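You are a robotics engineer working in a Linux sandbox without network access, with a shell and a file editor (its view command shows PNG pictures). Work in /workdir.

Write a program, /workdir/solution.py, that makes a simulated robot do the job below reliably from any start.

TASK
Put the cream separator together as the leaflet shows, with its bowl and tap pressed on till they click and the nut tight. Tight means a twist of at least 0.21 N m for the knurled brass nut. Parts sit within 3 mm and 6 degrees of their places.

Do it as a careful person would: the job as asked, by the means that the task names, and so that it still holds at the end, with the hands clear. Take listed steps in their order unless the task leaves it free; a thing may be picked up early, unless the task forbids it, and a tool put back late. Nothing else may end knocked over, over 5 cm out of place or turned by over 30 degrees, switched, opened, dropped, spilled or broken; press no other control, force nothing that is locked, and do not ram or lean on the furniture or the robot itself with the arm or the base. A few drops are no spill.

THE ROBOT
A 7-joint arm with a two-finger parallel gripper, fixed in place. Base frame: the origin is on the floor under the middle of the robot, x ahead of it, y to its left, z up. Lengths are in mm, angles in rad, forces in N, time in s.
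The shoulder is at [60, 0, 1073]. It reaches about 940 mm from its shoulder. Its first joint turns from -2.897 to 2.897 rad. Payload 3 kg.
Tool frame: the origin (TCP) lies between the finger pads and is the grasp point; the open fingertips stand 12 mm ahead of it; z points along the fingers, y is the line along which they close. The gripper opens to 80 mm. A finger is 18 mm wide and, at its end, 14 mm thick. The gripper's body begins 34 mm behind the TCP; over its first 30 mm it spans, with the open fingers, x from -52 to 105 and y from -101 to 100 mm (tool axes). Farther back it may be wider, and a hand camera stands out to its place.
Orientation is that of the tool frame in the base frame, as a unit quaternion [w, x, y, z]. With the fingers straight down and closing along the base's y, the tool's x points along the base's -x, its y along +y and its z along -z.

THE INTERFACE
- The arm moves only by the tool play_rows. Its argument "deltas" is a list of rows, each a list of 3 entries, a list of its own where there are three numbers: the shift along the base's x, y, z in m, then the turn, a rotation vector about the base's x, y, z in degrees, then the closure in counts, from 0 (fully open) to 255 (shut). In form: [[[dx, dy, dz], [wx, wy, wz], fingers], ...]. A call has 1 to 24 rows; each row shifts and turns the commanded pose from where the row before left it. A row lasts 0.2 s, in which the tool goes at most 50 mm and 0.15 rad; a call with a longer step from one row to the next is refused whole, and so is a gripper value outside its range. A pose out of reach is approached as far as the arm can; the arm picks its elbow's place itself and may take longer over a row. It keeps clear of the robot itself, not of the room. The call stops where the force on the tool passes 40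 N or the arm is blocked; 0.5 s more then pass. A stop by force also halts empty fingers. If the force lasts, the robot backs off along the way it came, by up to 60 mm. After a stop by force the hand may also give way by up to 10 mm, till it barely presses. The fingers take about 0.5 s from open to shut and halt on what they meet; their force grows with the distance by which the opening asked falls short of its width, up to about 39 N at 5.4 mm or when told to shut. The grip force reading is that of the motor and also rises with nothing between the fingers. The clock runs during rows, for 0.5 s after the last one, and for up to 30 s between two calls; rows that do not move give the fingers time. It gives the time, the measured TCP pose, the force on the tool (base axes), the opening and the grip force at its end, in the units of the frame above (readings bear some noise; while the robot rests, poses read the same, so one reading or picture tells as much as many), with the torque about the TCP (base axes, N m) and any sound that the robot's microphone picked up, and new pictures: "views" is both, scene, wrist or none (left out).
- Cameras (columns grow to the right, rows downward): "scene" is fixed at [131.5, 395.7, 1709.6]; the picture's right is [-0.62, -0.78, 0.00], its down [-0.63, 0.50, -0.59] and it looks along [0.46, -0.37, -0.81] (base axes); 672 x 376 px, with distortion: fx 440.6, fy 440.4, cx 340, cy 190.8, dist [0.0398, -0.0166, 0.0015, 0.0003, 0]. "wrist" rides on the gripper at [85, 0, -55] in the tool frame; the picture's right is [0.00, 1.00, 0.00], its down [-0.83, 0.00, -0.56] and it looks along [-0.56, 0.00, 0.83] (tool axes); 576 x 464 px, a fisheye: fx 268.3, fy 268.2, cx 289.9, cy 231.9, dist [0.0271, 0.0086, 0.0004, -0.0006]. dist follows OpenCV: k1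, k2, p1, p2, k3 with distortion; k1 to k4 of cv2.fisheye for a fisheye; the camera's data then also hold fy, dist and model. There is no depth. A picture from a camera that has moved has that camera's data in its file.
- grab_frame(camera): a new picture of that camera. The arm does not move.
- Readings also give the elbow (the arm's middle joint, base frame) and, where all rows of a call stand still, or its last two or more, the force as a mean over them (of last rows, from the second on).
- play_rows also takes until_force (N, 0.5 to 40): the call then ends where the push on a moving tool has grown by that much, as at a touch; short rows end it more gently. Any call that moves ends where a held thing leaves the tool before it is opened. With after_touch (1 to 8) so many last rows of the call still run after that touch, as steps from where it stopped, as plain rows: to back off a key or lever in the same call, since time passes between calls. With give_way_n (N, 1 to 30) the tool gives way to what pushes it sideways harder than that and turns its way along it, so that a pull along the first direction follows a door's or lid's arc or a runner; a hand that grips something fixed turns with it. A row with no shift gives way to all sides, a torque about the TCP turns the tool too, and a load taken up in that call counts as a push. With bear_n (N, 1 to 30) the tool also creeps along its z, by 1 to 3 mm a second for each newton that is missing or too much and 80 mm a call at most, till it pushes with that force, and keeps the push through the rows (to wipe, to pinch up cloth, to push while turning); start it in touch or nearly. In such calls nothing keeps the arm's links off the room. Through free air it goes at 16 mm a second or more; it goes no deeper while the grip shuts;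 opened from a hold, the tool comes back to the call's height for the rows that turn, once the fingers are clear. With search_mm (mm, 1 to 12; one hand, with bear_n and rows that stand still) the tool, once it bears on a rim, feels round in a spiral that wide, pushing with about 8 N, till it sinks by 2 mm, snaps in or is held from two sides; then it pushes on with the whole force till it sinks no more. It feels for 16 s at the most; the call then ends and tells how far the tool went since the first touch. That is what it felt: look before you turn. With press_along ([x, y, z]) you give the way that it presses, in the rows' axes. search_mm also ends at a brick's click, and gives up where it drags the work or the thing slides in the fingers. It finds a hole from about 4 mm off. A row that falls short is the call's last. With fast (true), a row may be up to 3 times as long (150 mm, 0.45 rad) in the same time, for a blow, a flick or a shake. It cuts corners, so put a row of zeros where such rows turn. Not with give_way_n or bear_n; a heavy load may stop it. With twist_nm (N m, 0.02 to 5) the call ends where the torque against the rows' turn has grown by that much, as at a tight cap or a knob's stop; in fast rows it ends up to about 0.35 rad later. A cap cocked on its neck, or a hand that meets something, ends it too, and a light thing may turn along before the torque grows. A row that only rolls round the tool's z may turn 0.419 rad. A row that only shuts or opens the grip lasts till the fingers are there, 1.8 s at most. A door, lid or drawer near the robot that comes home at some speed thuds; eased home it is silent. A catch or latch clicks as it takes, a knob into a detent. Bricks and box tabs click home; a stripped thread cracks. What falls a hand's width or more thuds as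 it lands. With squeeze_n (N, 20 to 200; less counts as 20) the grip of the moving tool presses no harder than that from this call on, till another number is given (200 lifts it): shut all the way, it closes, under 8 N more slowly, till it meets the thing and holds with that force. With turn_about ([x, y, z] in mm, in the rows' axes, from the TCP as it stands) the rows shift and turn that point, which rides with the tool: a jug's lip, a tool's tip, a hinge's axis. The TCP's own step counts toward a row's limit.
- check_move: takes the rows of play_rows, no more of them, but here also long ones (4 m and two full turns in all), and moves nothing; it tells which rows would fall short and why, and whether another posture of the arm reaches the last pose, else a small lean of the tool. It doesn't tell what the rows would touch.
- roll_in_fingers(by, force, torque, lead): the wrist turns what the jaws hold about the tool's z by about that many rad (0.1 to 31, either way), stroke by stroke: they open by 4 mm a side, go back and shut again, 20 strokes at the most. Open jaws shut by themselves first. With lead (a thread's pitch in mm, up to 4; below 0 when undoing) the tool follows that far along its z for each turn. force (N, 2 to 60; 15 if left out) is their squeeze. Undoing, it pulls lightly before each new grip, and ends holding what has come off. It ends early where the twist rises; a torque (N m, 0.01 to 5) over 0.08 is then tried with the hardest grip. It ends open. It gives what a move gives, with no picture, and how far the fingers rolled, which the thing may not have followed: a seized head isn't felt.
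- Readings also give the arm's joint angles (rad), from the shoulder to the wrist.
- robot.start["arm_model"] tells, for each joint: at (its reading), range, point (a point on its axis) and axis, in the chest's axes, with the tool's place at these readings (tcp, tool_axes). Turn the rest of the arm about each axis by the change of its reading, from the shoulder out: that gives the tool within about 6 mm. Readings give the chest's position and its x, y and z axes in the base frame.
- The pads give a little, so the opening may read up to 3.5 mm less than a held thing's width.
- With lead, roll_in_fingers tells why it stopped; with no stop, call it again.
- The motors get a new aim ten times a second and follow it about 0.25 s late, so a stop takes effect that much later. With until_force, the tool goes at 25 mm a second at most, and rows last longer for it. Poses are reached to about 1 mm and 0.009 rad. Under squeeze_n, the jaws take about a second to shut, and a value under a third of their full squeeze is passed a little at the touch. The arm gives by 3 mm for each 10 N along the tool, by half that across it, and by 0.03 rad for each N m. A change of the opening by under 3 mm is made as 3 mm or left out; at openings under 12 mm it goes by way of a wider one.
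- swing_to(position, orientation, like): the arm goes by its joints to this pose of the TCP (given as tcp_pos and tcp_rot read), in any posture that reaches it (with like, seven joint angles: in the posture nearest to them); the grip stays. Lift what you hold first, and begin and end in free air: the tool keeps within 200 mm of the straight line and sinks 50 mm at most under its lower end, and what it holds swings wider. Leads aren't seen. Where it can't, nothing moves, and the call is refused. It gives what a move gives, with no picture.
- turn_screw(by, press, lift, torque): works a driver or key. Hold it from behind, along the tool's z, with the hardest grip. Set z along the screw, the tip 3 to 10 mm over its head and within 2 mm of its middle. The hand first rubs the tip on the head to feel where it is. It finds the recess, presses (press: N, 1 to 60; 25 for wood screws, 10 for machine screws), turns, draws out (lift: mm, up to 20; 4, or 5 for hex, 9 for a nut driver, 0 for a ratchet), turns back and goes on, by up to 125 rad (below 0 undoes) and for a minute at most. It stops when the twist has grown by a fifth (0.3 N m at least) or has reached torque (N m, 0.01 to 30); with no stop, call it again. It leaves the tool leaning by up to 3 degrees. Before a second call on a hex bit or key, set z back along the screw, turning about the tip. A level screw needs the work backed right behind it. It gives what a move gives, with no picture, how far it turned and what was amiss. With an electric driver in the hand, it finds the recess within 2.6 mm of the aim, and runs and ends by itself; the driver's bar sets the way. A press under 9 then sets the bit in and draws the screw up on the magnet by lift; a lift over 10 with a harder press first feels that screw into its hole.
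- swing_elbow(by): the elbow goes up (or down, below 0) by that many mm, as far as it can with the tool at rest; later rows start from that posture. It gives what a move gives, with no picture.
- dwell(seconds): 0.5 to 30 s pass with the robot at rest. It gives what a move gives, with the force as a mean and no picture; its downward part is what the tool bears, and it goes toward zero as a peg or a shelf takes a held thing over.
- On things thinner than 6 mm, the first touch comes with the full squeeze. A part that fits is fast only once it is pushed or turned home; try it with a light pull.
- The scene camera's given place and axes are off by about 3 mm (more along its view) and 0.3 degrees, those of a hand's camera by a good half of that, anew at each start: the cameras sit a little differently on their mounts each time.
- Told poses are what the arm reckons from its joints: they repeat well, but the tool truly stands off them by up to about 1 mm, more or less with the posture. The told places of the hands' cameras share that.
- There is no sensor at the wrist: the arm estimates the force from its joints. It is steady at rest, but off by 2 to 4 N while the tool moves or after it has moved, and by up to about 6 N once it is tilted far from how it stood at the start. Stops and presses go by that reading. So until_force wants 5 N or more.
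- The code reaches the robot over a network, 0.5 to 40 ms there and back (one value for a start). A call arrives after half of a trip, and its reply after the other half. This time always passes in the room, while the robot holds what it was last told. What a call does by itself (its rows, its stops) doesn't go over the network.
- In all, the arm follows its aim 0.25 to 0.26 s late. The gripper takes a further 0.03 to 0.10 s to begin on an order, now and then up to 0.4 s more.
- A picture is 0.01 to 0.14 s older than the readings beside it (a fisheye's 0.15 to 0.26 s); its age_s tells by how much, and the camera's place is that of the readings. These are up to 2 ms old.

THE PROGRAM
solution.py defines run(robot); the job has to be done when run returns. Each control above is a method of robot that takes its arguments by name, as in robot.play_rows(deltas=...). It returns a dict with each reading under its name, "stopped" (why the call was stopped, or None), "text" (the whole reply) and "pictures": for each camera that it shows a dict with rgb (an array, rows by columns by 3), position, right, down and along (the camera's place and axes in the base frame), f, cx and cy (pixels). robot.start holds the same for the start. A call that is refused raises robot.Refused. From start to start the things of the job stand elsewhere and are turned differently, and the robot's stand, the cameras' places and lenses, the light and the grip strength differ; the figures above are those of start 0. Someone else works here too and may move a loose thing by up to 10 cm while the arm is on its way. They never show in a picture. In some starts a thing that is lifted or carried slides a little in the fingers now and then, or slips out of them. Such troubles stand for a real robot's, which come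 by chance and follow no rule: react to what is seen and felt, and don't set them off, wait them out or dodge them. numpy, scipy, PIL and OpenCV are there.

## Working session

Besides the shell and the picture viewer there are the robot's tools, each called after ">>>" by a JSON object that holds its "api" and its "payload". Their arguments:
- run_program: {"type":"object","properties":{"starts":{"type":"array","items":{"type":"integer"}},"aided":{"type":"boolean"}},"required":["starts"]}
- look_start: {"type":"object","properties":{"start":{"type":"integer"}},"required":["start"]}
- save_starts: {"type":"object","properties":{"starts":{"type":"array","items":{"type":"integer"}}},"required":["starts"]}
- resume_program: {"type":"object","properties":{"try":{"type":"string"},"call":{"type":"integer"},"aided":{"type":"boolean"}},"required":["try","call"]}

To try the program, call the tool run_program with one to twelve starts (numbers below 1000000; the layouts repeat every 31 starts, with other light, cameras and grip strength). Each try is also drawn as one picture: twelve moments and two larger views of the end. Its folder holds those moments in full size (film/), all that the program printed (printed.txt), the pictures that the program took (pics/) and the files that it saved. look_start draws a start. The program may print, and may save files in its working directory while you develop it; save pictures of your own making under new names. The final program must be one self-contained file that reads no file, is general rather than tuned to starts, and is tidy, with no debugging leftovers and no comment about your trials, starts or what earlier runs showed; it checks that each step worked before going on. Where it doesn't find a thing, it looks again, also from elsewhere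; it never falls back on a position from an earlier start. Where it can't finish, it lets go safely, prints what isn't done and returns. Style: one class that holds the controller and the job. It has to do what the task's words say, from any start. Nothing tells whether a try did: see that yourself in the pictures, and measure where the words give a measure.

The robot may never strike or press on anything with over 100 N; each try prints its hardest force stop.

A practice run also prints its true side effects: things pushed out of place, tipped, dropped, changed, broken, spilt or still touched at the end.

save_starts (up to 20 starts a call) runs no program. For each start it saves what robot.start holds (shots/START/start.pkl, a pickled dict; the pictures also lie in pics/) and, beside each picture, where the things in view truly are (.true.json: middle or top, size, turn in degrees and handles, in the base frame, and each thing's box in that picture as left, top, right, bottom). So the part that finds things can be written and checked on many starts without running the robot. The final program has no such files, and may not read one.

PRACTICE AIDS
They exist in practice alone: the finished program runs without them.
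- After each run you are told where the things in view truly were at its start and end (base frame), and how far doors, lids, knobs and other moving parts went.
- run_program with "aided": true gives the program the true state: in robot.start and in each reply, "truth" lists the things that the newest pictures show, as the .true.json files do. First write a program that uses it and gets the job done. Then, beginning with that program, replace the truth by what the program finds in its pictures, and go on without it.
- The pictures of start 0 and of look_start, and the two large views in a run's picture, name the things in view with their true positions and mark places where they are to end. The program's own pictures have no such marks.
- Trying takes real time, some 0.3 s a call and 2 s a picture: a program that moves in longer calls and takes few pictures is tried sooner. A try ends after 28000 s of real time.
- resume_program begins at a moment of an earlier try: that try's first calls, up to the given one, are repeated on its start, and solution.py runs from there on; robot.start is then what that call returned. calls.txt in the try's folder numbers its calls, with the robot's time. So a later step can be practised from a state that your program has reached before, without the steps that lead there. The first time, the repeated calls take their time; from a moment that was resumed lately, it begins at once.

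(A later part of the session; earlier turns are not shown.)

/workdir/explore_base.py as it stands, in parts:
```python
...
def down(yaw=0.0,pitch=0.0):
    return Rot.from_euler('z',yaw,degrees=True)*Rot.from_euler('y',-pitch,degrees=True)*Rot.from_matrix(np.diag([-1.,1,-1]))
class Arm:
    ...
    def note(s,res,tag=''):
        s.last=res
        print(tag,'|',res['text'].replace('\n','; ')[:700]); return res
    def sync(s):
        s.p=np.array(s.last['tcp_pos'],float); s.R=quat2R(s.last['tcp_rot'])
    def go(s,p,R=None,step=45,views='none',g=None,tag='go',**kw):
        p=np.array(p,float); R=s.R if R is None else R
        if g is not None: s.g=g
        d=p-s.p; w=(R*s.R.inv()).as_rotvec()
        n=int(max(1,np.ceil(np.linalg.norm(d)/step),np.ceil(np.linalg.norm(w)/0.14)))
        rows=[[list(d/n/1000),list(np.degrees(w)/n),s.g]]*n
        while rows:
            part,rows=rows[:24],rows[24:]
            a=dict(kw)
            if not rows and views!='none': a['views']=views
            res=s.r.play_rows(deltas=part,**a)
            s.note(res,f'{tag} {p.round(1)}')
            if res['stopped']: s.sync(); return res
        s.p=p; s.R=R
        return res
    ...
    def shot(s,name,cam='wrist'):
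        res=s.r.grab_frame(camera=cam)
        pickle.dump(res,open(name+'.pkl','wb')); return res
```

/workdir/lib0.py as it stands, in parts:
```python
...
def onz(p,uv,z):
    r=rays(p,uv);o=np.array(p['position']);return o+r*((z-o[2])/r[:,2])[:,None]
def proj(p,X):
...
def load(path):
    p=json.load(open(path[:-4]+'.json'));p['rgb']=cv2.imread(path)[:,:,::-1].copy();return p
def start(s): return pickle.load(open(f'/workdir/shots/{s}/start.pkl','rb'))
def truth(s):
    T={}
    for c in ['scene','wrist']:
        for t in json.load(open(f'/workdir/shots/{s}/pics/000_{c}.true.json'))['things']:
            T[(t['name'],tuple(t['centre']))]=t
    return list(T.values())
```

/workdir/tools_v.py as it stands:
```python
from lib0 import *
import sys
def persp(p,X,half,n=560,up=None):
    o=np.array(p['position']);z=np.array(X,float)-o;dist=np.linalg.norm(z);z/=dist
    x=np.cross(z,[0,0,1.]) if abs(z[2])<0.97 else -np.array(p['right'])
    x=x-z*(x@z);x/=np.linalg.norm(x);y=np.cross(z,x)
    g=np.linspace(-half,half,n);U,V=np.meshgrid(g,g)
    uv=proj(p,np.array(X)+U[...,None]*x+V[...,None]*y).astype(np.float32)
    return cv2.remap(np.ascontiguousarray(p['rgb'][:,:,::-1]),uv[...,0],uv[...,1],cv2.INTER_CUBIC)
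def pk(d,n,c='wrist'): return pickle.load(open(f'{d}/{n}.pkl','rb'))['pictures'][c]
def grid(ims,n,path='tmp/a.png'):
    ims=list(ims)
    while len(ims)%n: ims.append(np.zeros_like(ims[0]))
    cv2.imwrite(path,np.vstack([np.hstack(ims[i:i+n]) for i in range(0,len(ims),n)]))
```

```bash
cd /workdir; python3 - <<'E'
import re
s=open('explore_base.py').read()
s=s.replace("""        print(tag,'|',res['text'].replace('\\n','; ')[:700]); return res""","""        t=[l for l in res['text'].split('\\n') if not l.startswith(('chest','elbow','joints allow'))]
        open('log.txt','a').write(tag+' | '+'; '.join(t)[:900]+'\\n'); return res""")
s=s.replace("if res['stopped']: s.sync(); return res","if res['stopped'] or 'out of reach' in res['text']: s.sync(); return res")
open('explore_base.py','w').write(s)
E
python3 -c "
from lib0 import *
for t in truth(8): print(t['name'],t['centre'])
print(onz(start(8)['pictures']['scene'],[[379,163]],885))
"
cat explore_base.py > solution.py; cat >> solution.py <<'E'
def run(robot):
    a=Arm(robot)
    def views(name,x,y,top,yaws,offs=((0,25),(-70,25),(50,40),(0,100))):
        k=0
        for yaw in yaws:
            R=down(yaw); u=np.array([np.cos(np.radians(yaw)),np.sin(np.radians(yaw))])
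            a.go([a.p[0],a.p[1],max(a.p[2],930)])
            a.go([x,y,max(930,top+60)],R)
            for o,h in offs:
                a.go([x+o*u[0],y+o*u[1],top+h],R); a.go(a.p); a.shot(f'{name}_{k}'); k+=1
        a.go([a.p[0],a.p[1],max(a.p[2],960)])
    a.go([200,450,1000],down(60))
    views('disc',156,434,797,[60,130],((0,22),(-70,22),(50,30)))
    views('hood',351,556,800,[60,130],((0,22),(-70,22),(50,30)))
    views('nut',293,643,790,[30,100],((0,5),(-50,25),(50,15)))
    views('tap',209,731,850,[78,130],((0,20),(-70,20),(-90,-20)))
    views('base',548,525,820,[110],((0,30),(-70,70),(40,30)))
    views('cham',346,351,790,[0,110],((0,60),(-50,60),(50,60)))
    a.go([450,380,1000],down(40))
    views('sep',495,424,890,[-20,45,110],((0,30),(-70,30),(50,60),(0,120)))
    for i,(yaw,p) in enumerate([(0,0),(90,0),(180,0)]):
        a.go([480,100,1150],down(yaw,p)); a.shot(f'hand_{i}','scene')
E
```

```text
white cone disc [26.0, 563.0, 779.0]
white cone disc [91.0, 498.0, 779.0]
white cone disc [157.0, 433.0, 779.0]
white cone disc [91.0, 628.0, 779.0]
white cone disc [156.0, 564.0, 779.0]
red top disc [221.0, 499.0, 784.0]
separator bowl hood [351.0, 556.0, 769.0]
blue skim milk spout [571.0, 269.0, 753.0]
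yellow cream spout [613.0, 21.0, 753.0]
white float chamber [346.0, 351.0, 763.0]
orange float [694.0, 403.0, 751.0]
separator milk tank [751.0, 168.0, 785.0]
separator bowl base [548.0, 525.0, 777.0]
knurled brass nut [293.0, 643.0, 746.0]
black milk tap [209.0, 731.0, 794.0]
disc holder [124.0, 531.0, 768.0]
[[490.44081291 405.67179281 885.        ]]
```

>>> {"api": "run_program", "payload": {"starts": [8], "aided": true}}

```text
start 8: the program ran to its end; ended at 147 s after 178 calls; force stops 1, the hardest at 59 N; side effects: none; picture: runs/005_start8/film.png
truly, at the start (base frame, mm): white cone disc middle [26.0, 563.0, 779.0], turned -45.0 degrees; white cone disc middle [91.0, 498.0, 779.0], turned -45.0 degrees; white cone disc middle [157.0, 433.0, 779.0], turned -45.0 degrees; white cone disc middle [91.0, 628.0, 779.0], turned -45.0 degrees; white cone disc middle [156.0, 564.0, 779.0], turned -45.0 degrees; red top disc middle [221.0, 499.0, 784.0], turned -45.0 degrees; separator bowl hood middle [351.0, 556.0, 769.0], turned 68.0 degrees; blue skim milk spout middle [571.0, 269.0, 753.0], turned 118.0 degrees; yellow cream spout middle [613.0, 21.0, 753.0], turned -141.0 degrees; white float chamber middle [346.0, 351.0, 763.0], turned -26.0 degrees; orange float middle [694.0, 403.0, 751.0], turned 79.0 degrees; separator milk tank middle [751.0, 168.0, 785.0], turned -134.0 degrees; separator bowl base middle [548.0, 525.0, 777.0], turned 51.0 degrees; knurled brass nut middle [293.0, 643.0, 746.0], turned -24.0 degrees; black milk tap middle [209.0, 731.0, 794.0], turned -42.0 degrees; disc holder middle [124.0, 531.0, 768.0], turned -45.0 degrees
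truly, at the end (base frame, mm): white cone disc middle [26.0, 563.0, 779.0], turned -45.0 degrees; white cone disc middle [91.0, 498.0, 779.0], turned -45.0 degrees; white cone disc middle [157.0, 433.0, 779.0], turned -45.0 degrees; white cone disc middle [91.0, 628.0, 779.0], turned -45.0 degrees; white cone disc middle [156.0, 564.0, 779.0], turned -45.0 degrees; red top disc middle [221.0, 499.0, 784.0], turned -45.0 degrees; separator bowl hood middle [351.0, 556.0, 769.0], turned 68.0 degrees; blue skim milk spout middle [571.0, 269.0, 753.0], turned 118.0 degrees; yellow cream spout middle [613.0, 21.0, 753.0], turned -141.0 degrees; white float chamber middle [346.0, 351.0, 763.0], turned -26.0 degrees; orange float middle [694.0, 403.0, 751.0], turned 79.0 degrees; separator milk tank middle [751.0, 168.0, 785.0], turned -134.0 degrees; separator bowl base middle [548.0, 525.0, 777.0], turned 51.0 degrees; knurled brass nut middle [293.0, 643.0, 746.0], turned -24.0 degrees; black milk tap middle [209.0, 731.0, 794.0], turned -42.0 degrees
truly, parts that move: cream separator crank turns from 0 (shut) to 360 (open) degrees: 0 at the start, 0 to 0 on the way, 0 at the end
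```

```bash
cd /workdir; grep -n -i -B1 "stop\|reach" runs/005_start8/log.txt | cut -c1-520 | head -12; python3 -c "
from tools_v import *
d='runs/005_start8'
L=[('disc_0',(157,433,780),42),('disc_1',(157,433,780),42),('hood_0',(351,556,770),48),('hood_1',(351,556,770),48),('nut_0',(293,643,746),22),('tap_0',(209,731,800),60),('tap_2',(209,731,795),65),('base_0',(548,525,775),50),('base_1',(548,525,775),50),('base_2',(548,525,775),50),('cham_1',(346,351,765),75),('sep_1',(495,424,850),90)]
grid([persp(pk(d,n),X,h,420) for n,X,h in L],4)
ims=[]
for i in range(3):
  p=pk(d,f'hand_{i}','scene');ims.append(persp(p,(480,100,1230),170,500))
grid(ims,3,'tmp/b.png')
"
```

```text
73-go [548. 525. 850.] | time_s: 78.4; tcp_pos: [547.6, 524.2, 850.2]; tcp_rot: [-0.001, 0.82, -0.572, 0.001]; contact_force: [-0.5, -0.4, 0.8]; mean force: [-0.61, -0.38, 0.83]; ft_torque: [-0.03, -0.09, -0.02]; gripper_width: 79.9; grip_force: 0.0; joint angles: [0.834, 0.777, -0.016, 1.492, 0.014, 0.871, -1.11]
74:go [571.9 459.2 890. ] | time_s: 79.8; tcp_pos: [566.4, 481.0, 880.7]; tcp_rot: [-0.024, 0.814, -0.58, 0.001]; contact_force: [2.3, 2.8, -2.1]; ft_torque: [0.09, -0.28, -0.04]; gripper_width: 79.5; grip_force: 0.1; joint angles: [0.766, 0.651, -0.01, 1.639, 0.021, 0.805, -1.159]; stops so far: 1, the hardest at 59 N; stopped in row 2: the force on the tool passed its limit at 59 N (the readings are from after the stop); the commanded pose is now the measured one
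75:go [566.4 481.  880.7] | time_s: 80.5; tcp_pos: [566.5, 481.4, 880.2]; tcp_rot: [-0.02, 0.816, -0.578, 0.0]; contact_force: [0.8, 2.5, -0.6]; mean force: [0.57, 2.26, -0.46]; ft_torque: [0.0, -0.28, -0.08]; gripper_width: 79.9; grip_force: 0.0; joint angles: [0.766, 0.656, -0.009, 1.627, 0.019, 0.82, -1.162]; stops so far: 1, the hardest at 59 N
76:go [534.3 562.6 850. ] | time_s: 81.7; tcp_pos: [534.5, 562.6, 849.4]; tcp_rot: [0.006, 0.821, -0.571, -0.002]; contact_force: [1.0, -0.6, 1.3]; ft_torque: [0.09, 0.12, -0.09]; gripper_width: 79.9; grip_force: 0.0; joint angles: [0.859, 0.853, 0.014, 1.351, -0.01, 0.949, -1.052]; stops so far: 1, the hardest at 59 N
77:go [534.3 562.6 850. ] | time_s: 82.4; tcp_pos: [533.9, 562.7, 849.0]; tcp_rot: [0.005, 0.822, -0.57, -0.003]; contact_force: [0.2, -0.8, 0.5]; mean force: [0.25, -0.75, 0.64]; ft_torque: [0.08, 0.06, -0.06]; gripper_width: 79.9; grip_force: 0.0; joint angles: [0.857, 0.852, 0.016, 1.356, -0.01, 0.946, -1.054]; stops so far: 1, the hardest at 59 N
78:go [534.3 562.6 960. ] | time_s: 83.5; tcp_pos: [534.2, 562.6, 959.4]; tcp_rot: [0.005, 0.822, -0.57, -0.003]; contact_force: [-0.5, -0.4, 0.8]; ft_torque: [-0.05, -0.11, -0.16]; gripper_width: 79.9; grip_force: 0.2; joint angles: [0.846, 0.707, 0.033, 1.312, -0.019, 1.134, -1.049]; stops so far: 1, the hardest at 59 N
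79:go [534.3 562.6 960. ] | time_s: 84.2; tcp_pos: [534.1, 562.7, 959.8]; tcp_rot: [0.005, 0.822, -0.57, -0.003]; contact_force: [-0.9, -0.5, 0.7]; mean force: [-0.86, -0.46, 0.92]; ft_torque: [-0.05, -0.1, -0.1]; gripper_width: 79.9; grip_force: 0.1; joint angles: [0.846, 0.707, 0.033, 1.311, -0.019, 1.134, -1.049]; stops so far: 1, the hardest at 59 N
80:go [346. 351. 930.] | time_s: 87.7; tcp_pos: [345.0, 350.4, 930.2]; tcp_rot: [-0.001, -0.002, 1.0, 0.007]; contact_force: [0.4, -0.3, 0.6]; ft_torque: [0.03, -0.06, -0.21]; gripper_width: 79.9; grip_force: 0.0; joint angles: [1.059, -0.058, -0.175, 2.552, 0.002, 0.637, 0.878]; stops so far: 1, the hardest at 59 N
81:go [346. 351. 850.] | time_s: 88.6; tcp_pos: [345.4, 351.0, 850.0]; tcp_rot: [-0.003, -0.004, 1.0, 0.007]; contact_force: [0.3, -0.9, 0.1]; ft_torque: [0.1, -0.05, 0.0]; gripper_width: 79.9; grip_force: 0.0; joint angles: [1.044, 0.155, -0.148, 2.564, 0.086, 0.417, 0.812]; stops so far: 1, the hardest at 59 N
82:go [346. 351. 850.] | time_s: 89.3; tcp_pos: [345.5, 350.9, 850.3]; tcp_rot: [-0.002, -0.004, 1.0, 0.007]; contact_force: [0.2, -1.1, 0.0]; mean force: [0.32, -0.92, -0.01]; ft_torque: [0.12, -0.06, 0.0]; gripper_width: 79.9; grip_force: 0.0; joint angles: [1.045, 0.154, -0.148, 2.566, 0.086, 0.415, 0.813]; stops so far: 1, the hardest at 59 N
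83:go [296. 351. 850.] | time_s: 90.2; tcp_pos: [295.0, 351.1, 850.7]; tcp_rot: [0.0, -0.004, 1.0, 0.008]; contact_force: [-0.6, -1.0, 0.2]; ft_torque: [0.15, -0.18, 0.05]; gripper_width: 79.9; grip_force: 0.1; joint angles: [1.101, 0.089, -0.113, 2.665, 0.052, 0.377, 0.93]; stops so far: 1, the hardest at 59 N
84:go [296. 351. 850.] | time_s: 91.0; tcp_pos: [295.2, 351.0, 850.5]; tcp_rot: [-0.002, -0.004, 1.0, 0.007]; contact_force: [-0.6, -0.9, 0.1]; mean force: [-0.63, -0.96, 0.1]; ft_torque: [0.16, -0.19, 0.05]; gripper_width: 79.9; grip_force: 0.0; joint angles: [1.1, 0.089, -0.113, 2.663, 0.056, 0.38, 0.927]; stops so far: 1, the hardest at 59 N
```

View /workdir/tmp/a.png

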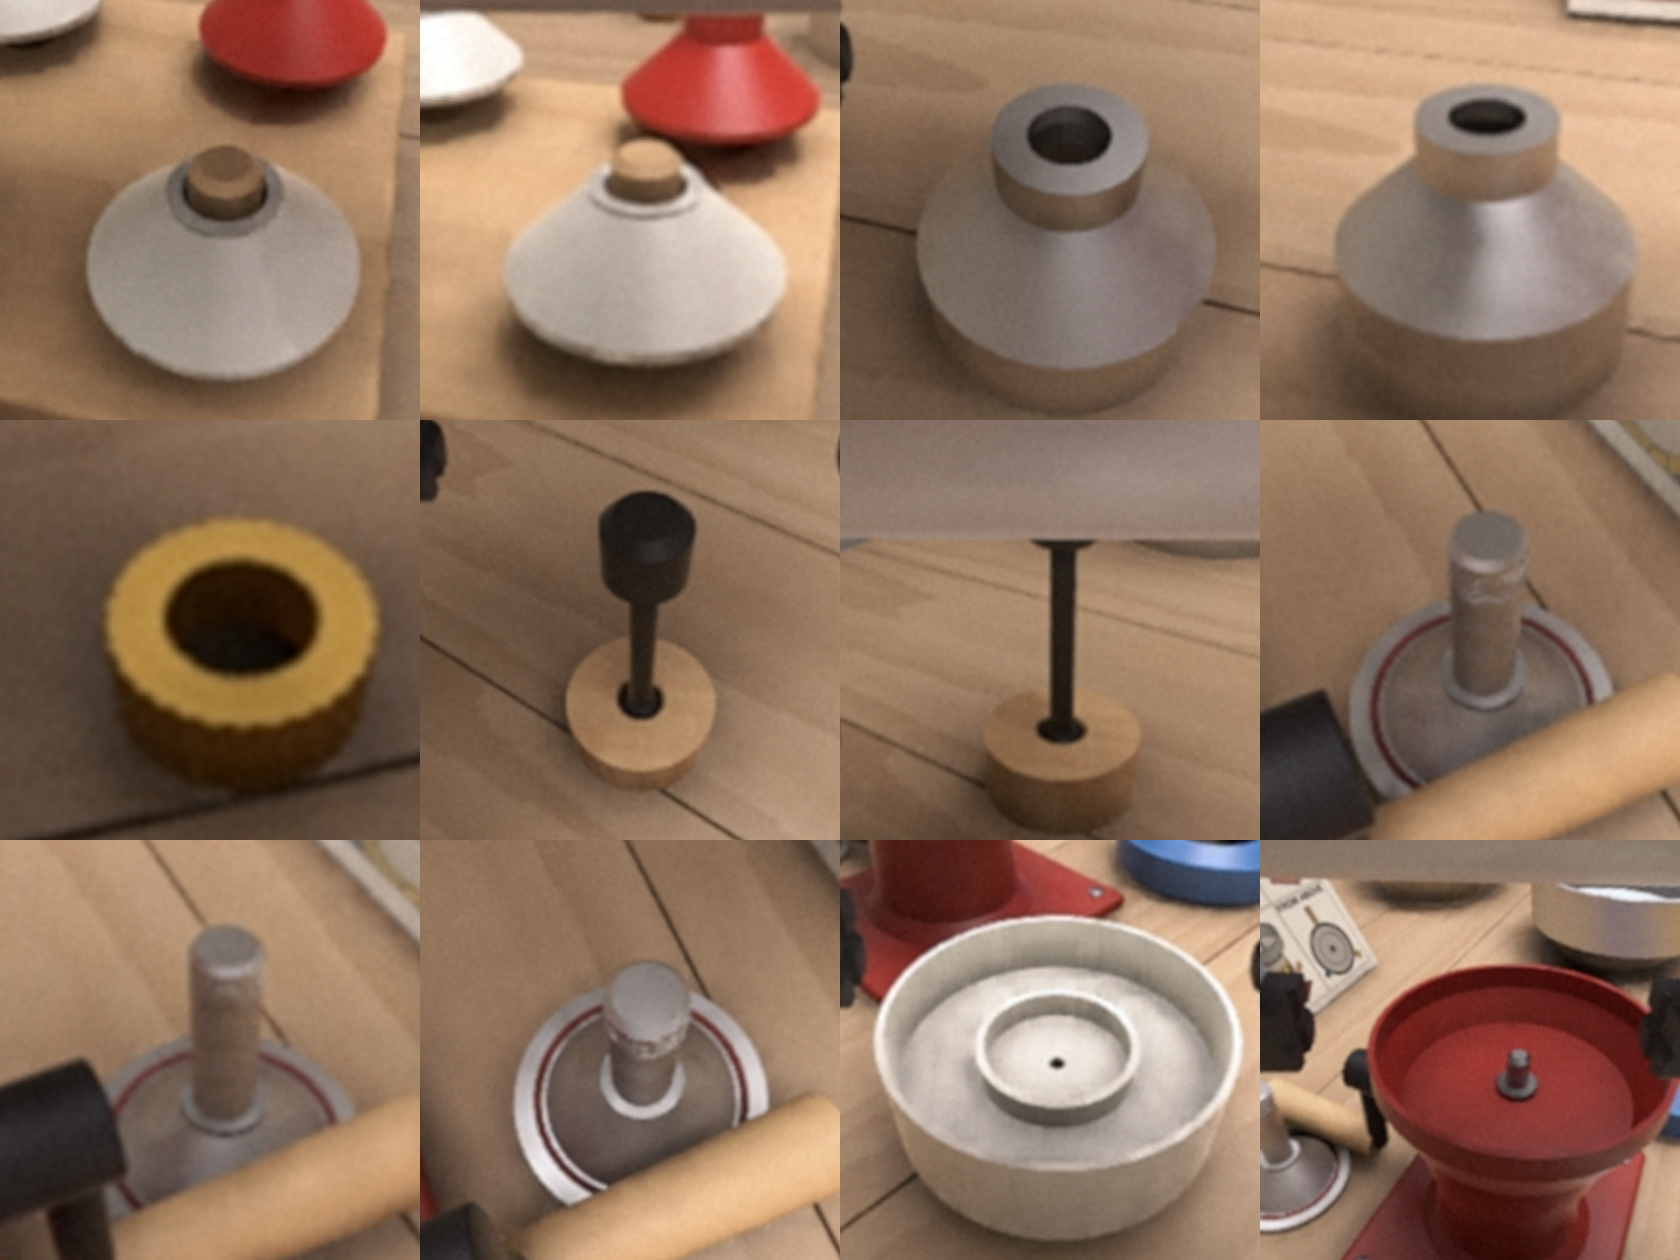

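View /workdir/tmp/b.png

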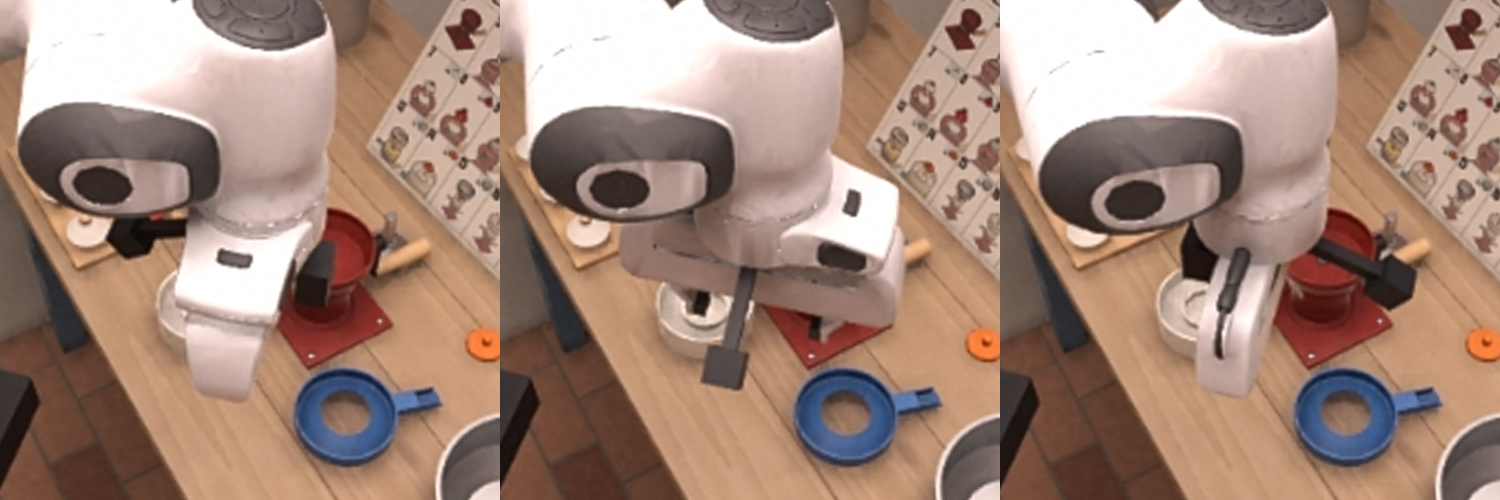

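```bash
cd /workdir; cat > geo.py <<'E'
from tools_v import *
from scipy.ndimage import map_coordinates
from scipy.optimize import least_squares
import glob
def prep(p):
    L=np.log(p['rgb'].astype(np.float32)+12)
    L=cv2.GaussianBlur(L,(0,0),0.7)
    p['gx']=cv2.Sobel(L,cv2.CV_32F,1,0,ksize=1)/2;p['gy']=cv2.Sobel(L,cv2.CV_32F,0,1,ksize=1)/2
    return p
def samp(im,uv):
    sh=uv.shape[:-1];u=uv.reshape(-1,2).astype(np.float32);n=len(u);m=-(-n//1000)*1000
    u=np.vstack([u,np.zeros((m-n,2),np.float32)]).reshape(-1,1000,2)
    return cv2.remap(im,u,None,cv2.INTER_LINEAR).reshape(m,-1)[:n].reshape(*sh,-1)
def corr(p,c):
    q=dict(p);A=np.array([p['right'],p['down'],p['along']]);q['position']=np.array(p['position'])+c[:3]@A
    B=Rot.from_rotvec(np.array(c[3:6])/200).as_matrix().T@A
    q['right'],q['down'],q['along']=B;return q
def ring(x,y,r,z,a):
    r=np.asarray(r)[...,None];z=np.asarray(z)[...,None]
    return np.stack([x+r*np.cos(a),y+r*np.sin(a),z+0*a+0*r],-1)
def hough(ps,x,y,rs,zs):
    R,Z=np.meshgrid(rs,zs);a=np.linspace(0,2*np.pi,48,endpoint=False);H=[]
    for p in ps:
        uv=proj(p,ring(x,y,R,Z,a));t=proj(p,ring(x,y,R,Z,a+1e-3))-uv;t/=np.linalg.norm(t,axis=-1,keepdims=True)+1e-12
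        g=np.linalg.norm(samp(p['gx'],uv)*t[...,1:2]-samp(p['gy'],uv)*t[...,:1],axis=-1)
        H.append(np.sqrt(g).mean(-1))
    return np.mean(H,0)
def peaks(H,rs,zs,n=10):
    from scipy.ndimage import maximum_filter
    m=(H==maximum_filter(H,(9,5)));i=np.argwhere(m);i=i[np.argsort(-H[m])][:n]
    return [(round(float(rs[b]),1),round(float(zs[a]),1),round(float(H[a,b]),2)) for a,b in i]
def views(d,name): return [prep(pickle.load(open(f,'rb'))['pictures']['wrist']) for f in sorted(glob.glob(f'{d}/{name}_*.pkl'))]
E
python3 -c "
from geo import *
d='runs/005_start8'
for n,x,y,rm,z1 in [('sep',495,424.3,66,900),('cham',346,351,64,792),('hood',351,556,40,803),('disc',157,433,33,803),('nut',293,643,17,757),('base',548,525,41,820),('tap',209,731,32,853)]:
  rs=np.arange(2,rm,.4);zs=np.arange(736,z1,.5)
  H=hough(views(d,n),x,y,rs,zs);print(n,peaks(H,rs,zs,9))
"
```

```text
sep [(39.2, 864.5, 0.27), (44.4, 861.0, 0.27), (46.4, 859.0, 0.26), (36.4, 868.5, 0.26), (33.6, 870.0, 0.26), (65.6, 848.0, 0.26), (65.6, 837.0, 0.26), (63.6, 848.0, 0.25), (49.6, 846.0, 0.25)]
cham [(58.8, 782.0, 0.36), (27.2, 766.5, 0.33), (2.0, 757.0, 0.32), (4.0, 757.0, 0.31), (25.2, 758.0, 0.29), (24.4, 760.5, 0.29), (23.2, 769.5, 0.29), (27.6, 756.5, 0.29), (53.6, 760.5, 0.27)]
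hood [(4.8, 792.5, 0.45), (2.4, 797.5, 0.4), (2.0, 789.5, 0.35), (11.6, 795.0, 0.35), (2.0, 773.0, 0.29), (2.0, 760.5, 0.29), (4.8, 782.0, 0.28), (13.2, 782.5, 0.27), (7.2, 777.0, 0.23)]
disc [(5.6, 784.5, 0.38), (3.6, 780.0, 0.32), (9.6, 792.0, 0.28), (10.8, 787.0, 0.28), (2.8, 796.0, 0.27), (6.0, 790.0, 0.27), (31.6, 767.5, 0.26), (2.0, 786.5, 0.25), (27.2, 764.0, 0.24)]
nut [(11.2, 746.0, 0.4), (5.2, 748.5, 0.37), (2.0, 753.5, 0.34), (2.8, 743.0, 0.32), (16.8, 738.5, 0.32), (10.8, 736.0, 0.32), (13.2, 737.5, 0.3), (5.6, 737.0, 0.3), (16.4, 747.0, 0.27)]
base [(27.6, 742.5, 0.31), (35.2, 737.5, 0.3), (26.4, 739.0, 0.29), (29.6, 748.0, 0.28), (2.8, 736.0, 0.27), (31.2, 745.5, 0.27), (28.0, 763.0, 0.26), (29.2, 759.5, 0.26), (3.6, 743.0, 0.26)]
tap [(4.8, 756.5, 0.49), (2.0, 762.0, 0.38), (6.0, 823.5, 0.36), (11.2, 758.5, 0.32), (2.0, 824.5, 0.31), (2.0, 847.0, 0.3), (2.0, 786.5, 0.29), (8.0, 767.5, 0.28), (2.0, 798.0, 0.28)]
```

```bash
cd /workdir; cat >> geo.py <<'E'
def overlay(p,X,half,circles,n=420,extra=None):
    o=np.array(p['position']);X=np.array(X,float);z=X-o;dist=np.linalg.norm(z);z/=dist
    x=np.cross(z,[0,0,1.]) if abs(z[2])<0.97 else -np.array(p['right'])
    x=x-z*(x@z);x/=np.linalg.norm(x);y=np.cross(z,x)
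    im=persp(p,X,half,n);im=np.clip(255*(im/255.)**0.75,0,255).astype(np.uint8)
    P=[ring(cx,cy,r,zz,np.linspace(0,2*np.pi,40,endpoint=False)) for cx,cy,r,zz in circles]
    if extra is not None: P.append(extra)
    for Q in P:
        d=Q-o;d=d*(dist/(d@z))[:,None];u=(d@x/half+1)/2*(n-1);v=(d@y/half+1)/2*(n-1)
        for a,b in zip(u,v): cv2.circle(im,(int(a*16),int(b*16)),16,(0,255,0),-1,cv2.LINE_AA,4)
    return im
E
python3 -c "
from geo import *
d='runs/005_start8'
ims=[overlay(p,(346,351,775),75,[(346,351,60,786),(346,351,27,770)]) for p in views(d,'cham')[:4]]
ims+=[overlay(p,(351,556,775),45,[(351,556,15,798),(351,556,35,768)]) for p in views(d,'hood')[:4]]
grid(ims,4)
p=views(d,'cham')[0];print({k:v for k,v in p.items() if k not in('rgb','gx','gy')})
"
```

```text
{'position': array([260.8, 349.3, 905.2]), 'right': array([-0.0083,  0.9999,  0.0159]), 'down': array([ 0.8289, -0.0019,  0.5593]), 'along': array([ 0.5592,  0.0178, -0.8288]), 'f': 268.3, 'cx': 289.9, 'cy': 231.9, 'fy': 268.2, 'dist': array([ 0.0271,  0.0086,  0.0004, -0.0006]), 'model': 'fisheye', 'age_s': 0.205}
```

View /workdir/tmp/a.png

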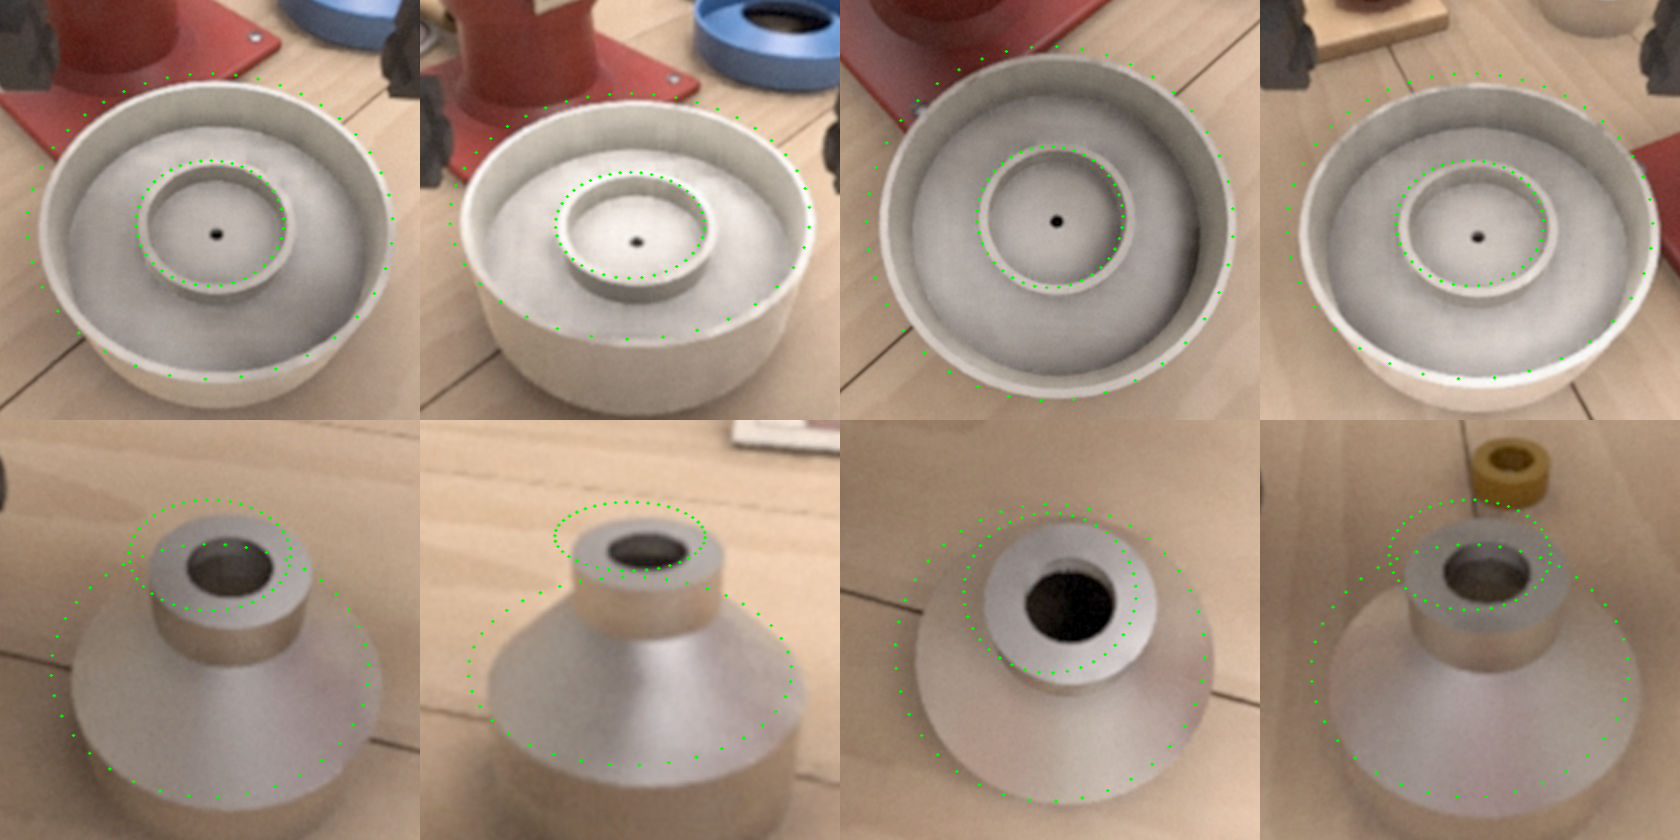

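```bash
cd /workdir; cat >> geo.py <<'E'
def cscore(p,x,y,r,z,a=np.linspace(0,2*np.pi,64,endpoint=False)):
    uv=proj(p,ring(x,y,r,z,a));t=proj(p,ring(x,y,r,z,a+1e-3))-uv;t/=np.linalg.norm(t,axis=-1,keepdims=True)+1e-12
    g=np.linalg.norm(samp(p['gx'],uv)*t[...,1:2]-samp(p['gy'],uv)*t[...,:1],axis=-1)
    return np.sqrt(g).mean()
E
cat > cal8.py <<'E'
from geo import *
from scipy.optimize import minimize
d='runs/005_start8'
V={n:views(d,n) for n in ['cham','hood','nut','disc']}
M={'cham':(346,351,[(60,786),(57,786)]),'hood':(351,556,[(15,798),(8,798)]),'nut':(293,643,[(14,752)]),'disc':(156.6,433.4,[(29,770)])}
def f(c): return -np.mean([cscore(corr(p,c),x,y,r,z) for n,(x,y,cs) in M.items() for p in V[n] for r,z in cs])
best=[]
for a in np.arange(-5,1,1.):
  for b in np.arange(-3,3.1,1):
    for c in np.arange(-6,3,1.5): best.append((f(np.array([a,b,c,0,0,0])),a,b,c))
best.sort();print(best[:3])
r=minimize(f,np.r_[best[0][1:],0,0,0],method='Powell',options=dict(xtol=.02,ftol=1e-4));print(r.x,r.fun)
c=r.x;np.save('tmp/cal8.npy',c)
for n,x,y,rm,z1 in [('sep',495,424.3,66,900),('cham',346,351,64,792),('hood',351,556,40,803),('disc',156.6,433.4,33,803),('nut',293,643,17,757),('base',548,525,41,820),('tap',209,731,32,853)]:
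  rs=np.arange(3,rm,.4);zs=np.arange(736,z1,.5)
  H=hough([corr(p,c) for p in views(d,n)],x,y,rs,zs);print(n,peaks(H,rs,zs,9))
E
python3 cal8.py
```

```text
[(np.float64(-0.2519096631112452), np.float64(0.0), np.float64(3.0), np.float64(-1.5)), (np.float64(-0.2503485378806775), np.float64(0.0), np.float64(3.0), np.float64(-3.0)), (np.float64(-0.24932000306845126), np.float64(0.0), np.float64(2.0), np.float64(-4.5))]
[ 2.70496095  2.95067811 -2.22432247  0.11005477  0.86204929 -0.1238083 ] -0.4196160698776328
sep [(41.8, 866.0, 0.29), (65.8, 851.0, 0.27), (65.8, 846.5, 0.27), (65.8, 834.0, 0.26), (65.8, 837.5, 0.26), (47.0, 852.0, 0.25), (57.0, 857.0, 0.25), (65.8, 821.5, 0.25), (53.4, 857.0, 0.25)]
cham [(3.0, 762.0, 0.67), (59.8, 786.5, 0.42), (25.8, 772.5, 0.42), (57.0, 785.5, 0.37), (25.0, 763.5, 0.33), (56.2, 763.0, 0.3), (30.2, 766.5, 0.3), (61.0, 758.0, 0.29), (60.6, 749.5, 0.26)]
hood [(8.2, 798.0, 0.66), (3.8, 802.5, 0.35), (15.8, 797.5, 0.32), (3.0, 777.5, 0.29), (15.4, 786.0, 0.28), (12.6, 782.0, 0.27), (4.2, 785.0, 0.27), (35.0, 767.0, 0.26), (3.0, 766.0, 0.25)]
disc [(8.2, 790.0, 0.49), (7.0, 795.0, 0.44), (29.4, 770.5, 0.38), (3.8, 783.5, 0.32), (5.0, 797.0, 0.32), (4.6, 800.5, 0.26), (3.0, 779.0, 0.22), (15.8, 795.0, 0.22), (4.6, 778.5, 0.21)]
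nut [(7.8, 752.5, 0.61), (13.8, 752.0, 0.41), (3.8, 747.5, 0.38), (15.0, 743.5, 0.36), (7.0, 743.5, 0.36), (13.0, 738.5, 0.36), (10.6, 748.0, 0.35), (10.6, 736.0, 0.35), (5.0, 740.5, 0.31)]
base [(31.4, 744.0, 0.39), (30.2, 747.0, 0.37), (8.2, 762.0, 0.36), (28.6, 750.0, 0.35), (29.4, 743.0, 0.34), (7.4, 754.0, 0.31), (8.2, 811.0, 0.3), (11.4, 758.5, 0.3), (11.4, 762.5, 0.29)]
tap [(7.8, 761.5, 0.67), (3.8, 791.0, 0.45), (3.8, 780.5, 0.44), (3.8, 776.0, 0.44), (3.8, 799.5, 0.43), (3.8, 804.0, 0.42), (3.8, 807.5, 0.42), (9.4, 828.0, 0.4), (3.8, 818.0, 0.4)]
```

```bash
cd /workdir; cat > cal8b.py <<'E'
from geo import *
from scipy.optimize import minimize
d='runs/005_start8';c=np.load('tmp/cal8.npy')
V=[corr(p,c) for p in views(d,'sep')]
ims=[overlay(p,(495,424,850),95,[(495,424.3,60,870),(495,424.3,5,860)],380) for p in V[:8]]
grid(ims,4)
E
python3 cal8b.py
```

```text
(no output)
```

View /workdir/tmp/a.png

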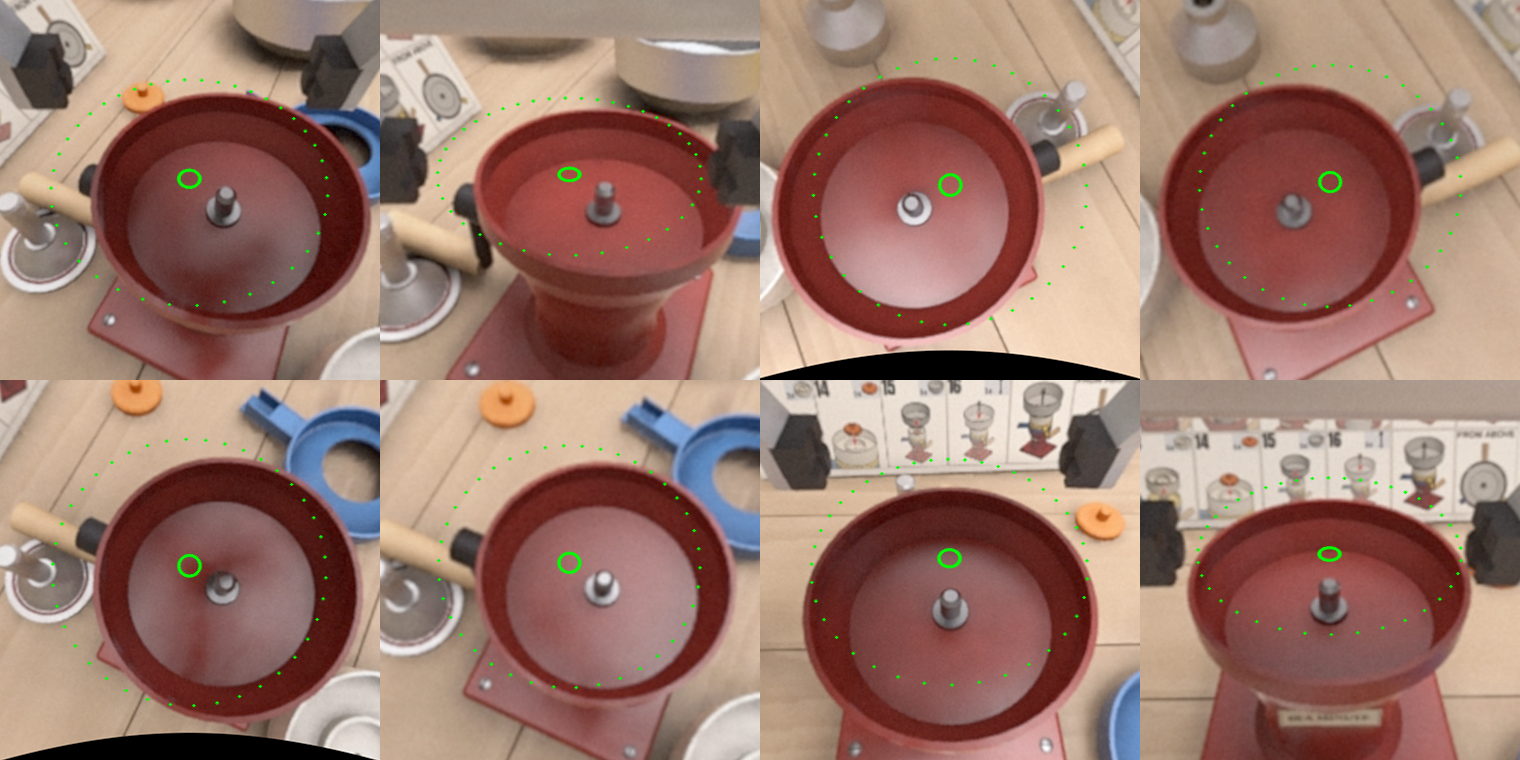

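```bash
cd /workdir; cat >> geo.py <<'E'
def edges(p,X,Tn,R):
    uv=proj(p,X);t=proj(p,X+0.05*Tn)-uv;t/=np.linalg.norm(t,axis=-1,keepdims=True)+1e-12
    n=np.stack([t[:,1],-t[:,0]],-1);s=np.arange(-R,R+.01,.25)
    P=uv[:,None]+s[None,:,None]*n[:,None]
    g=np.linalg.norm(samp(p['gx'],P)*n[:,None,:1]+samp(p['gy'],P)*n[:,None,1:],axis=-1)
    i=(g*np.exp(-.5*(s/(R*1.2))**2)).argmax(1);k=np.arange(len(i))
    for _ in range(4):
        j=np.clip(i,1,len(s)-2); i=np.where(g[k,j+1]>g[k,j],j+1,np.where(g[k,j-1]>g[k,j],j-1,j))
    ok=(i>0)&(i<len(s)-1)&(g[k,i]>0.03);i=np.clip(i,1,len(s)-2)
    a,b,c=g[k,i-1],g[k,i],g[k,i+1];off=s[i]+.25*np.clip(.5*(a-c)/(a-2*b+c-1e-9),-1,1)
    return uv+off[:,None]*n,n,ok*np.minimum(b/0.1,1)
def bundle(items,cams,fixcam=False,Rs=(3,2,1.5,1.5),prior=0.05,fixz=()):
    # items: name-> dict(views,cam,xy,circles[(r,z,side)])
    idx={};x=[]
    for k,c in cams.items(): idx['cam',k]=len(x);x+=list(c)
    for n,it in items.items():
        idx[n]=len(x);x+=list(it['xy'])
        for i,c in enumerate(it['circles']): idx[n,i]=len(x);x+=list(c[:2])
    x=np.array(x,float);x0=x.copy();W=np.full(len(x),prior)
    for k in cams: W[idx['cam',k]:idx['cam',k]+6]=100 if fixcam else [.3,.3,.3,1,1,1]
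    for k in fixz: W[idx[k]+1]=100
    for R in Rs:
        obs=[]
        for n,it in items.items():
            for p in it['views']:
                q=corr(p,x[idx['cam',it['cam']]:][:6]);cx,cy=x[idx[n]:][:2]
                a0=np.arctan2(q['position'][1]-cy,q['position'][0]-cx);O=[]
                for i,c in enumerate(it['circles']):
                    r,z=x[idx[n,i]:][:2];side=c[2] if len(c)>2 else 'all'
                    a=a0+{'all':np.linspace(0,6.283,48,endpoint=False),'near':np.linspace(-1.3,1.3,24),'far':np.linspace(1.9,4.38,24),'wide':np.linspace(-2.,2.,32)}[side]
                    e,nn,w=edges(q,ring(cx,cy,r,z,a),np.stack([-np.sin(a),np.cos(a),0*a],-1),R)
                    O.append((np.full(len(a),idx[n,i]),a,e,nn,w))
                obs.append((n,it['cam'],p,*[np.concatenate(v) for v in zip(*O)]))
        def res(x):
            out=[]
            for n,cam,p,ii,a,e,nn,w in obs:
                q=corr(p,x[idx['cam',cam]:][:6]);cx,cy=x[idx[n]:][:2]
                X=np.stack([cx+x[ii]*np.cos(a),cy+x[ii]*np.sin(a),x[ii+1]],-1)
                out.append(((proj(q,X)-e)*nn).sum(1)*w)
            return np.concatenate(out+[(x-x0)*W])
        r=least_squares(res,x,loss='soft_l1',f_scale=.4,max_nfev=6);x=r.x
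    ii=np.concatenate([o[3] for o in obs]);w=np.concatenate([o[7] for o in obs]);rr=r.fun[:len(ii)]
    for k in cams: cams[k]=x[idx['cam',k]:][:6];print('cam',k,cams[k].round(2))
    for n,it in items.items():
        it['xy']=x[idx[n]:][:2];s=''
        for i,c in enumerate(it['circles']):
            it['circles'][i]=(*x[idx[n,i]:][:2],*c[2:]);m=(ii==idx[n,i])
            s+=' (%.1f,%.1f|%.2f,%.2f)'%(x[idx[n,i]],x[idx[n,i]+1]-740,np.median(abs(rr[m&(w>0)])) if (m&(w>0)).any() else 9,w[m].mean())
        print(n,it['xy'].round(1),s)
E
cat > cal8b.py <<'E'
from geo import *
d='runs/005_start8';c=np.load('tmp/cal8.npy')
V=[corr(p,c) for p in views(d,'sep')]
b=max((np.mean([cscore(p,x,y,60,z) for p in V[::2]]),x,y,z) for x in range(476,488) for y in range(404,416) for z in range(860,878,2));print(b)
rs=np.arange(3,66,.4);zs=np.arange(800,890,.5)
print(peaks(hough(V,b[1],b[2],rs,zs),rs,zs,14))
E
python3 cal8b.py
```

```text
(np.float64(0.5376368817199473), 481, 412, 864)
[(58.6, 866.5, 0.59), (4.2, 845.5, 0.43), (4.2, 855.0, 0.43), (7.0, 839.0, 0.42), (7.4, 843.0, 0.41), (50.2, 838.5, 0.4), (3.8, 835.5, 0.4), (57.8, 855.5, 0.35), (60.2, 853.5, 0.34), (55.4, 825.0, 0.3), (3.0, 819.0, 0.28), (46.2, 877.5, 0.28), (57.8, 804.0, 0.24), (65.8, 826.0, 0.23)]
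```

```bash
cd /workdir; cat > cal8c.py <<'E'
from geo import *
d='runs/005_start8';cams={8:np.load('tmp/cal8.npy')}
def I(n,xy,cs): return dict(views=views(d,n),cam=8,xy=xy,circles=[(c[0],c[1]+740,*c[2:]) for c in cs])
items={
'sep':I('sep',(481,412),[(60,126),(57,126,'far'),(50,98.5,'far'),(4.2,115),(7.5,100,'near')]),
'cham':I('cham',(346,351),[(60,46),(57,46),(26,32,'far'),(29,32,'near'),(2.5,22),(56.5,22,'far'),(26,22,'far'),(29,22,'near')]),
'hood':I('hood',(351,556),[(8.2,58),(15.5,58),(15.5,46,'near'),(35,27,'wide')]),
'disc':I('disc',(156.6,433.4),[(8.2,50,'near'),(29,30.5,'wide'),(5,57),(11.5,50,'wide')]),
'nut':I('nut',(293,643),[(7.8,12),(14,12),(14,0,'near')]),
'tap':I('tap',(209,731),[(7.8,22,'near'),(25,22,'wide'),(25,0,'near'),(11,106,'far'),(11,88,'near')]),
'base':I('base',(548,525),[(37,5,'far'),(31,6,'far'),(6,74),(8,22,'near'),(11.4,21,'near')]),
}
bundle(items,cams,fixz=[('cham',0),('hood',0),('nut',0)])
np.save('tmp/cal8.npy',cams[8])
ims=[]
for n,h,zc,ks in [('sep',80,855,(0,4)),('cham',70,770,(0,)),('hood',45,772,(1,)),('disc',36,782,(0,1)),('nut',20,746,(0,)),('tap',60,797,(0,1)),('base',50,775,(0,1,2))]:
    it=items[n]
    for k in ks: ims.append(overlay(corr(it['views'][k],cams[8]),(*it['xy'],zc),h,[(*it['xy'],c[0],c[1]) for c in it['circles']],400))
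grid(ims,4)
E
python3 cal8c.py
```

```text
cam 8 [ 2.71  2.47 -2.28 -0.46 -0.23 -0.2 ]
sep [481.7 410.1]  (59.8,126.5|0.44,0.61) (56.8,127.9|0.30,0.93) (49.5,99.3|0.23,0.95) (4.4,115.4|0.53,0.66) (8.3,102.2|0.23,1.00)
cham [346.8 350.8]  (60.0,46.0|0.30,0.98) (57.2,45.6|0.20,0.92) (25.8,32.5|0.18,1.00) (29.0,32.4|0.15,0.99) (1.9,21.6|0.27,0.98) (57.0,22.3|0.20,0.95) (25.6,22.3|0.18,0.91) (28.9,22.0|0.28,0.77)
hood [352.1 555.8]  (8.0,58.0|0.28,0.96) (15.5,57.8|0.21,0.88) (15.4,46.4|0.27,0.81) (35.0,26.6|0.18,0.69)
disc [157.5 433.4]  (8.3,49.9|0.23,1.00) (29.2,30.3|0.41,0.87) (4.9,56.8|0.22,0.65) (11.7,48.6|0.24,0.60)
nut [294.  642.9]  (7.9,12.0|0.36,0.98) (13.8,11.7|0.30,0.98) (13.7,0.5|0.20,0.77)
tap [210.4 731.3]  (7.6,21.6|0.15,1.00) (26.1,21.7|0.15,0.87) (25.9,-0.4|0.24,0.88) (8.3,107.2|0.17,0.67) (10.2,89.2|0.43,0.86)
base [549.3 523.8]  (37.1,5.8|0.20,0.66) (30.9,7.1|0.13,0.73) (6.4,74.7|0.24,0.77) (7.4,23.7|0.11,1.00) (11.0,24.8|0.19,0.89)
```

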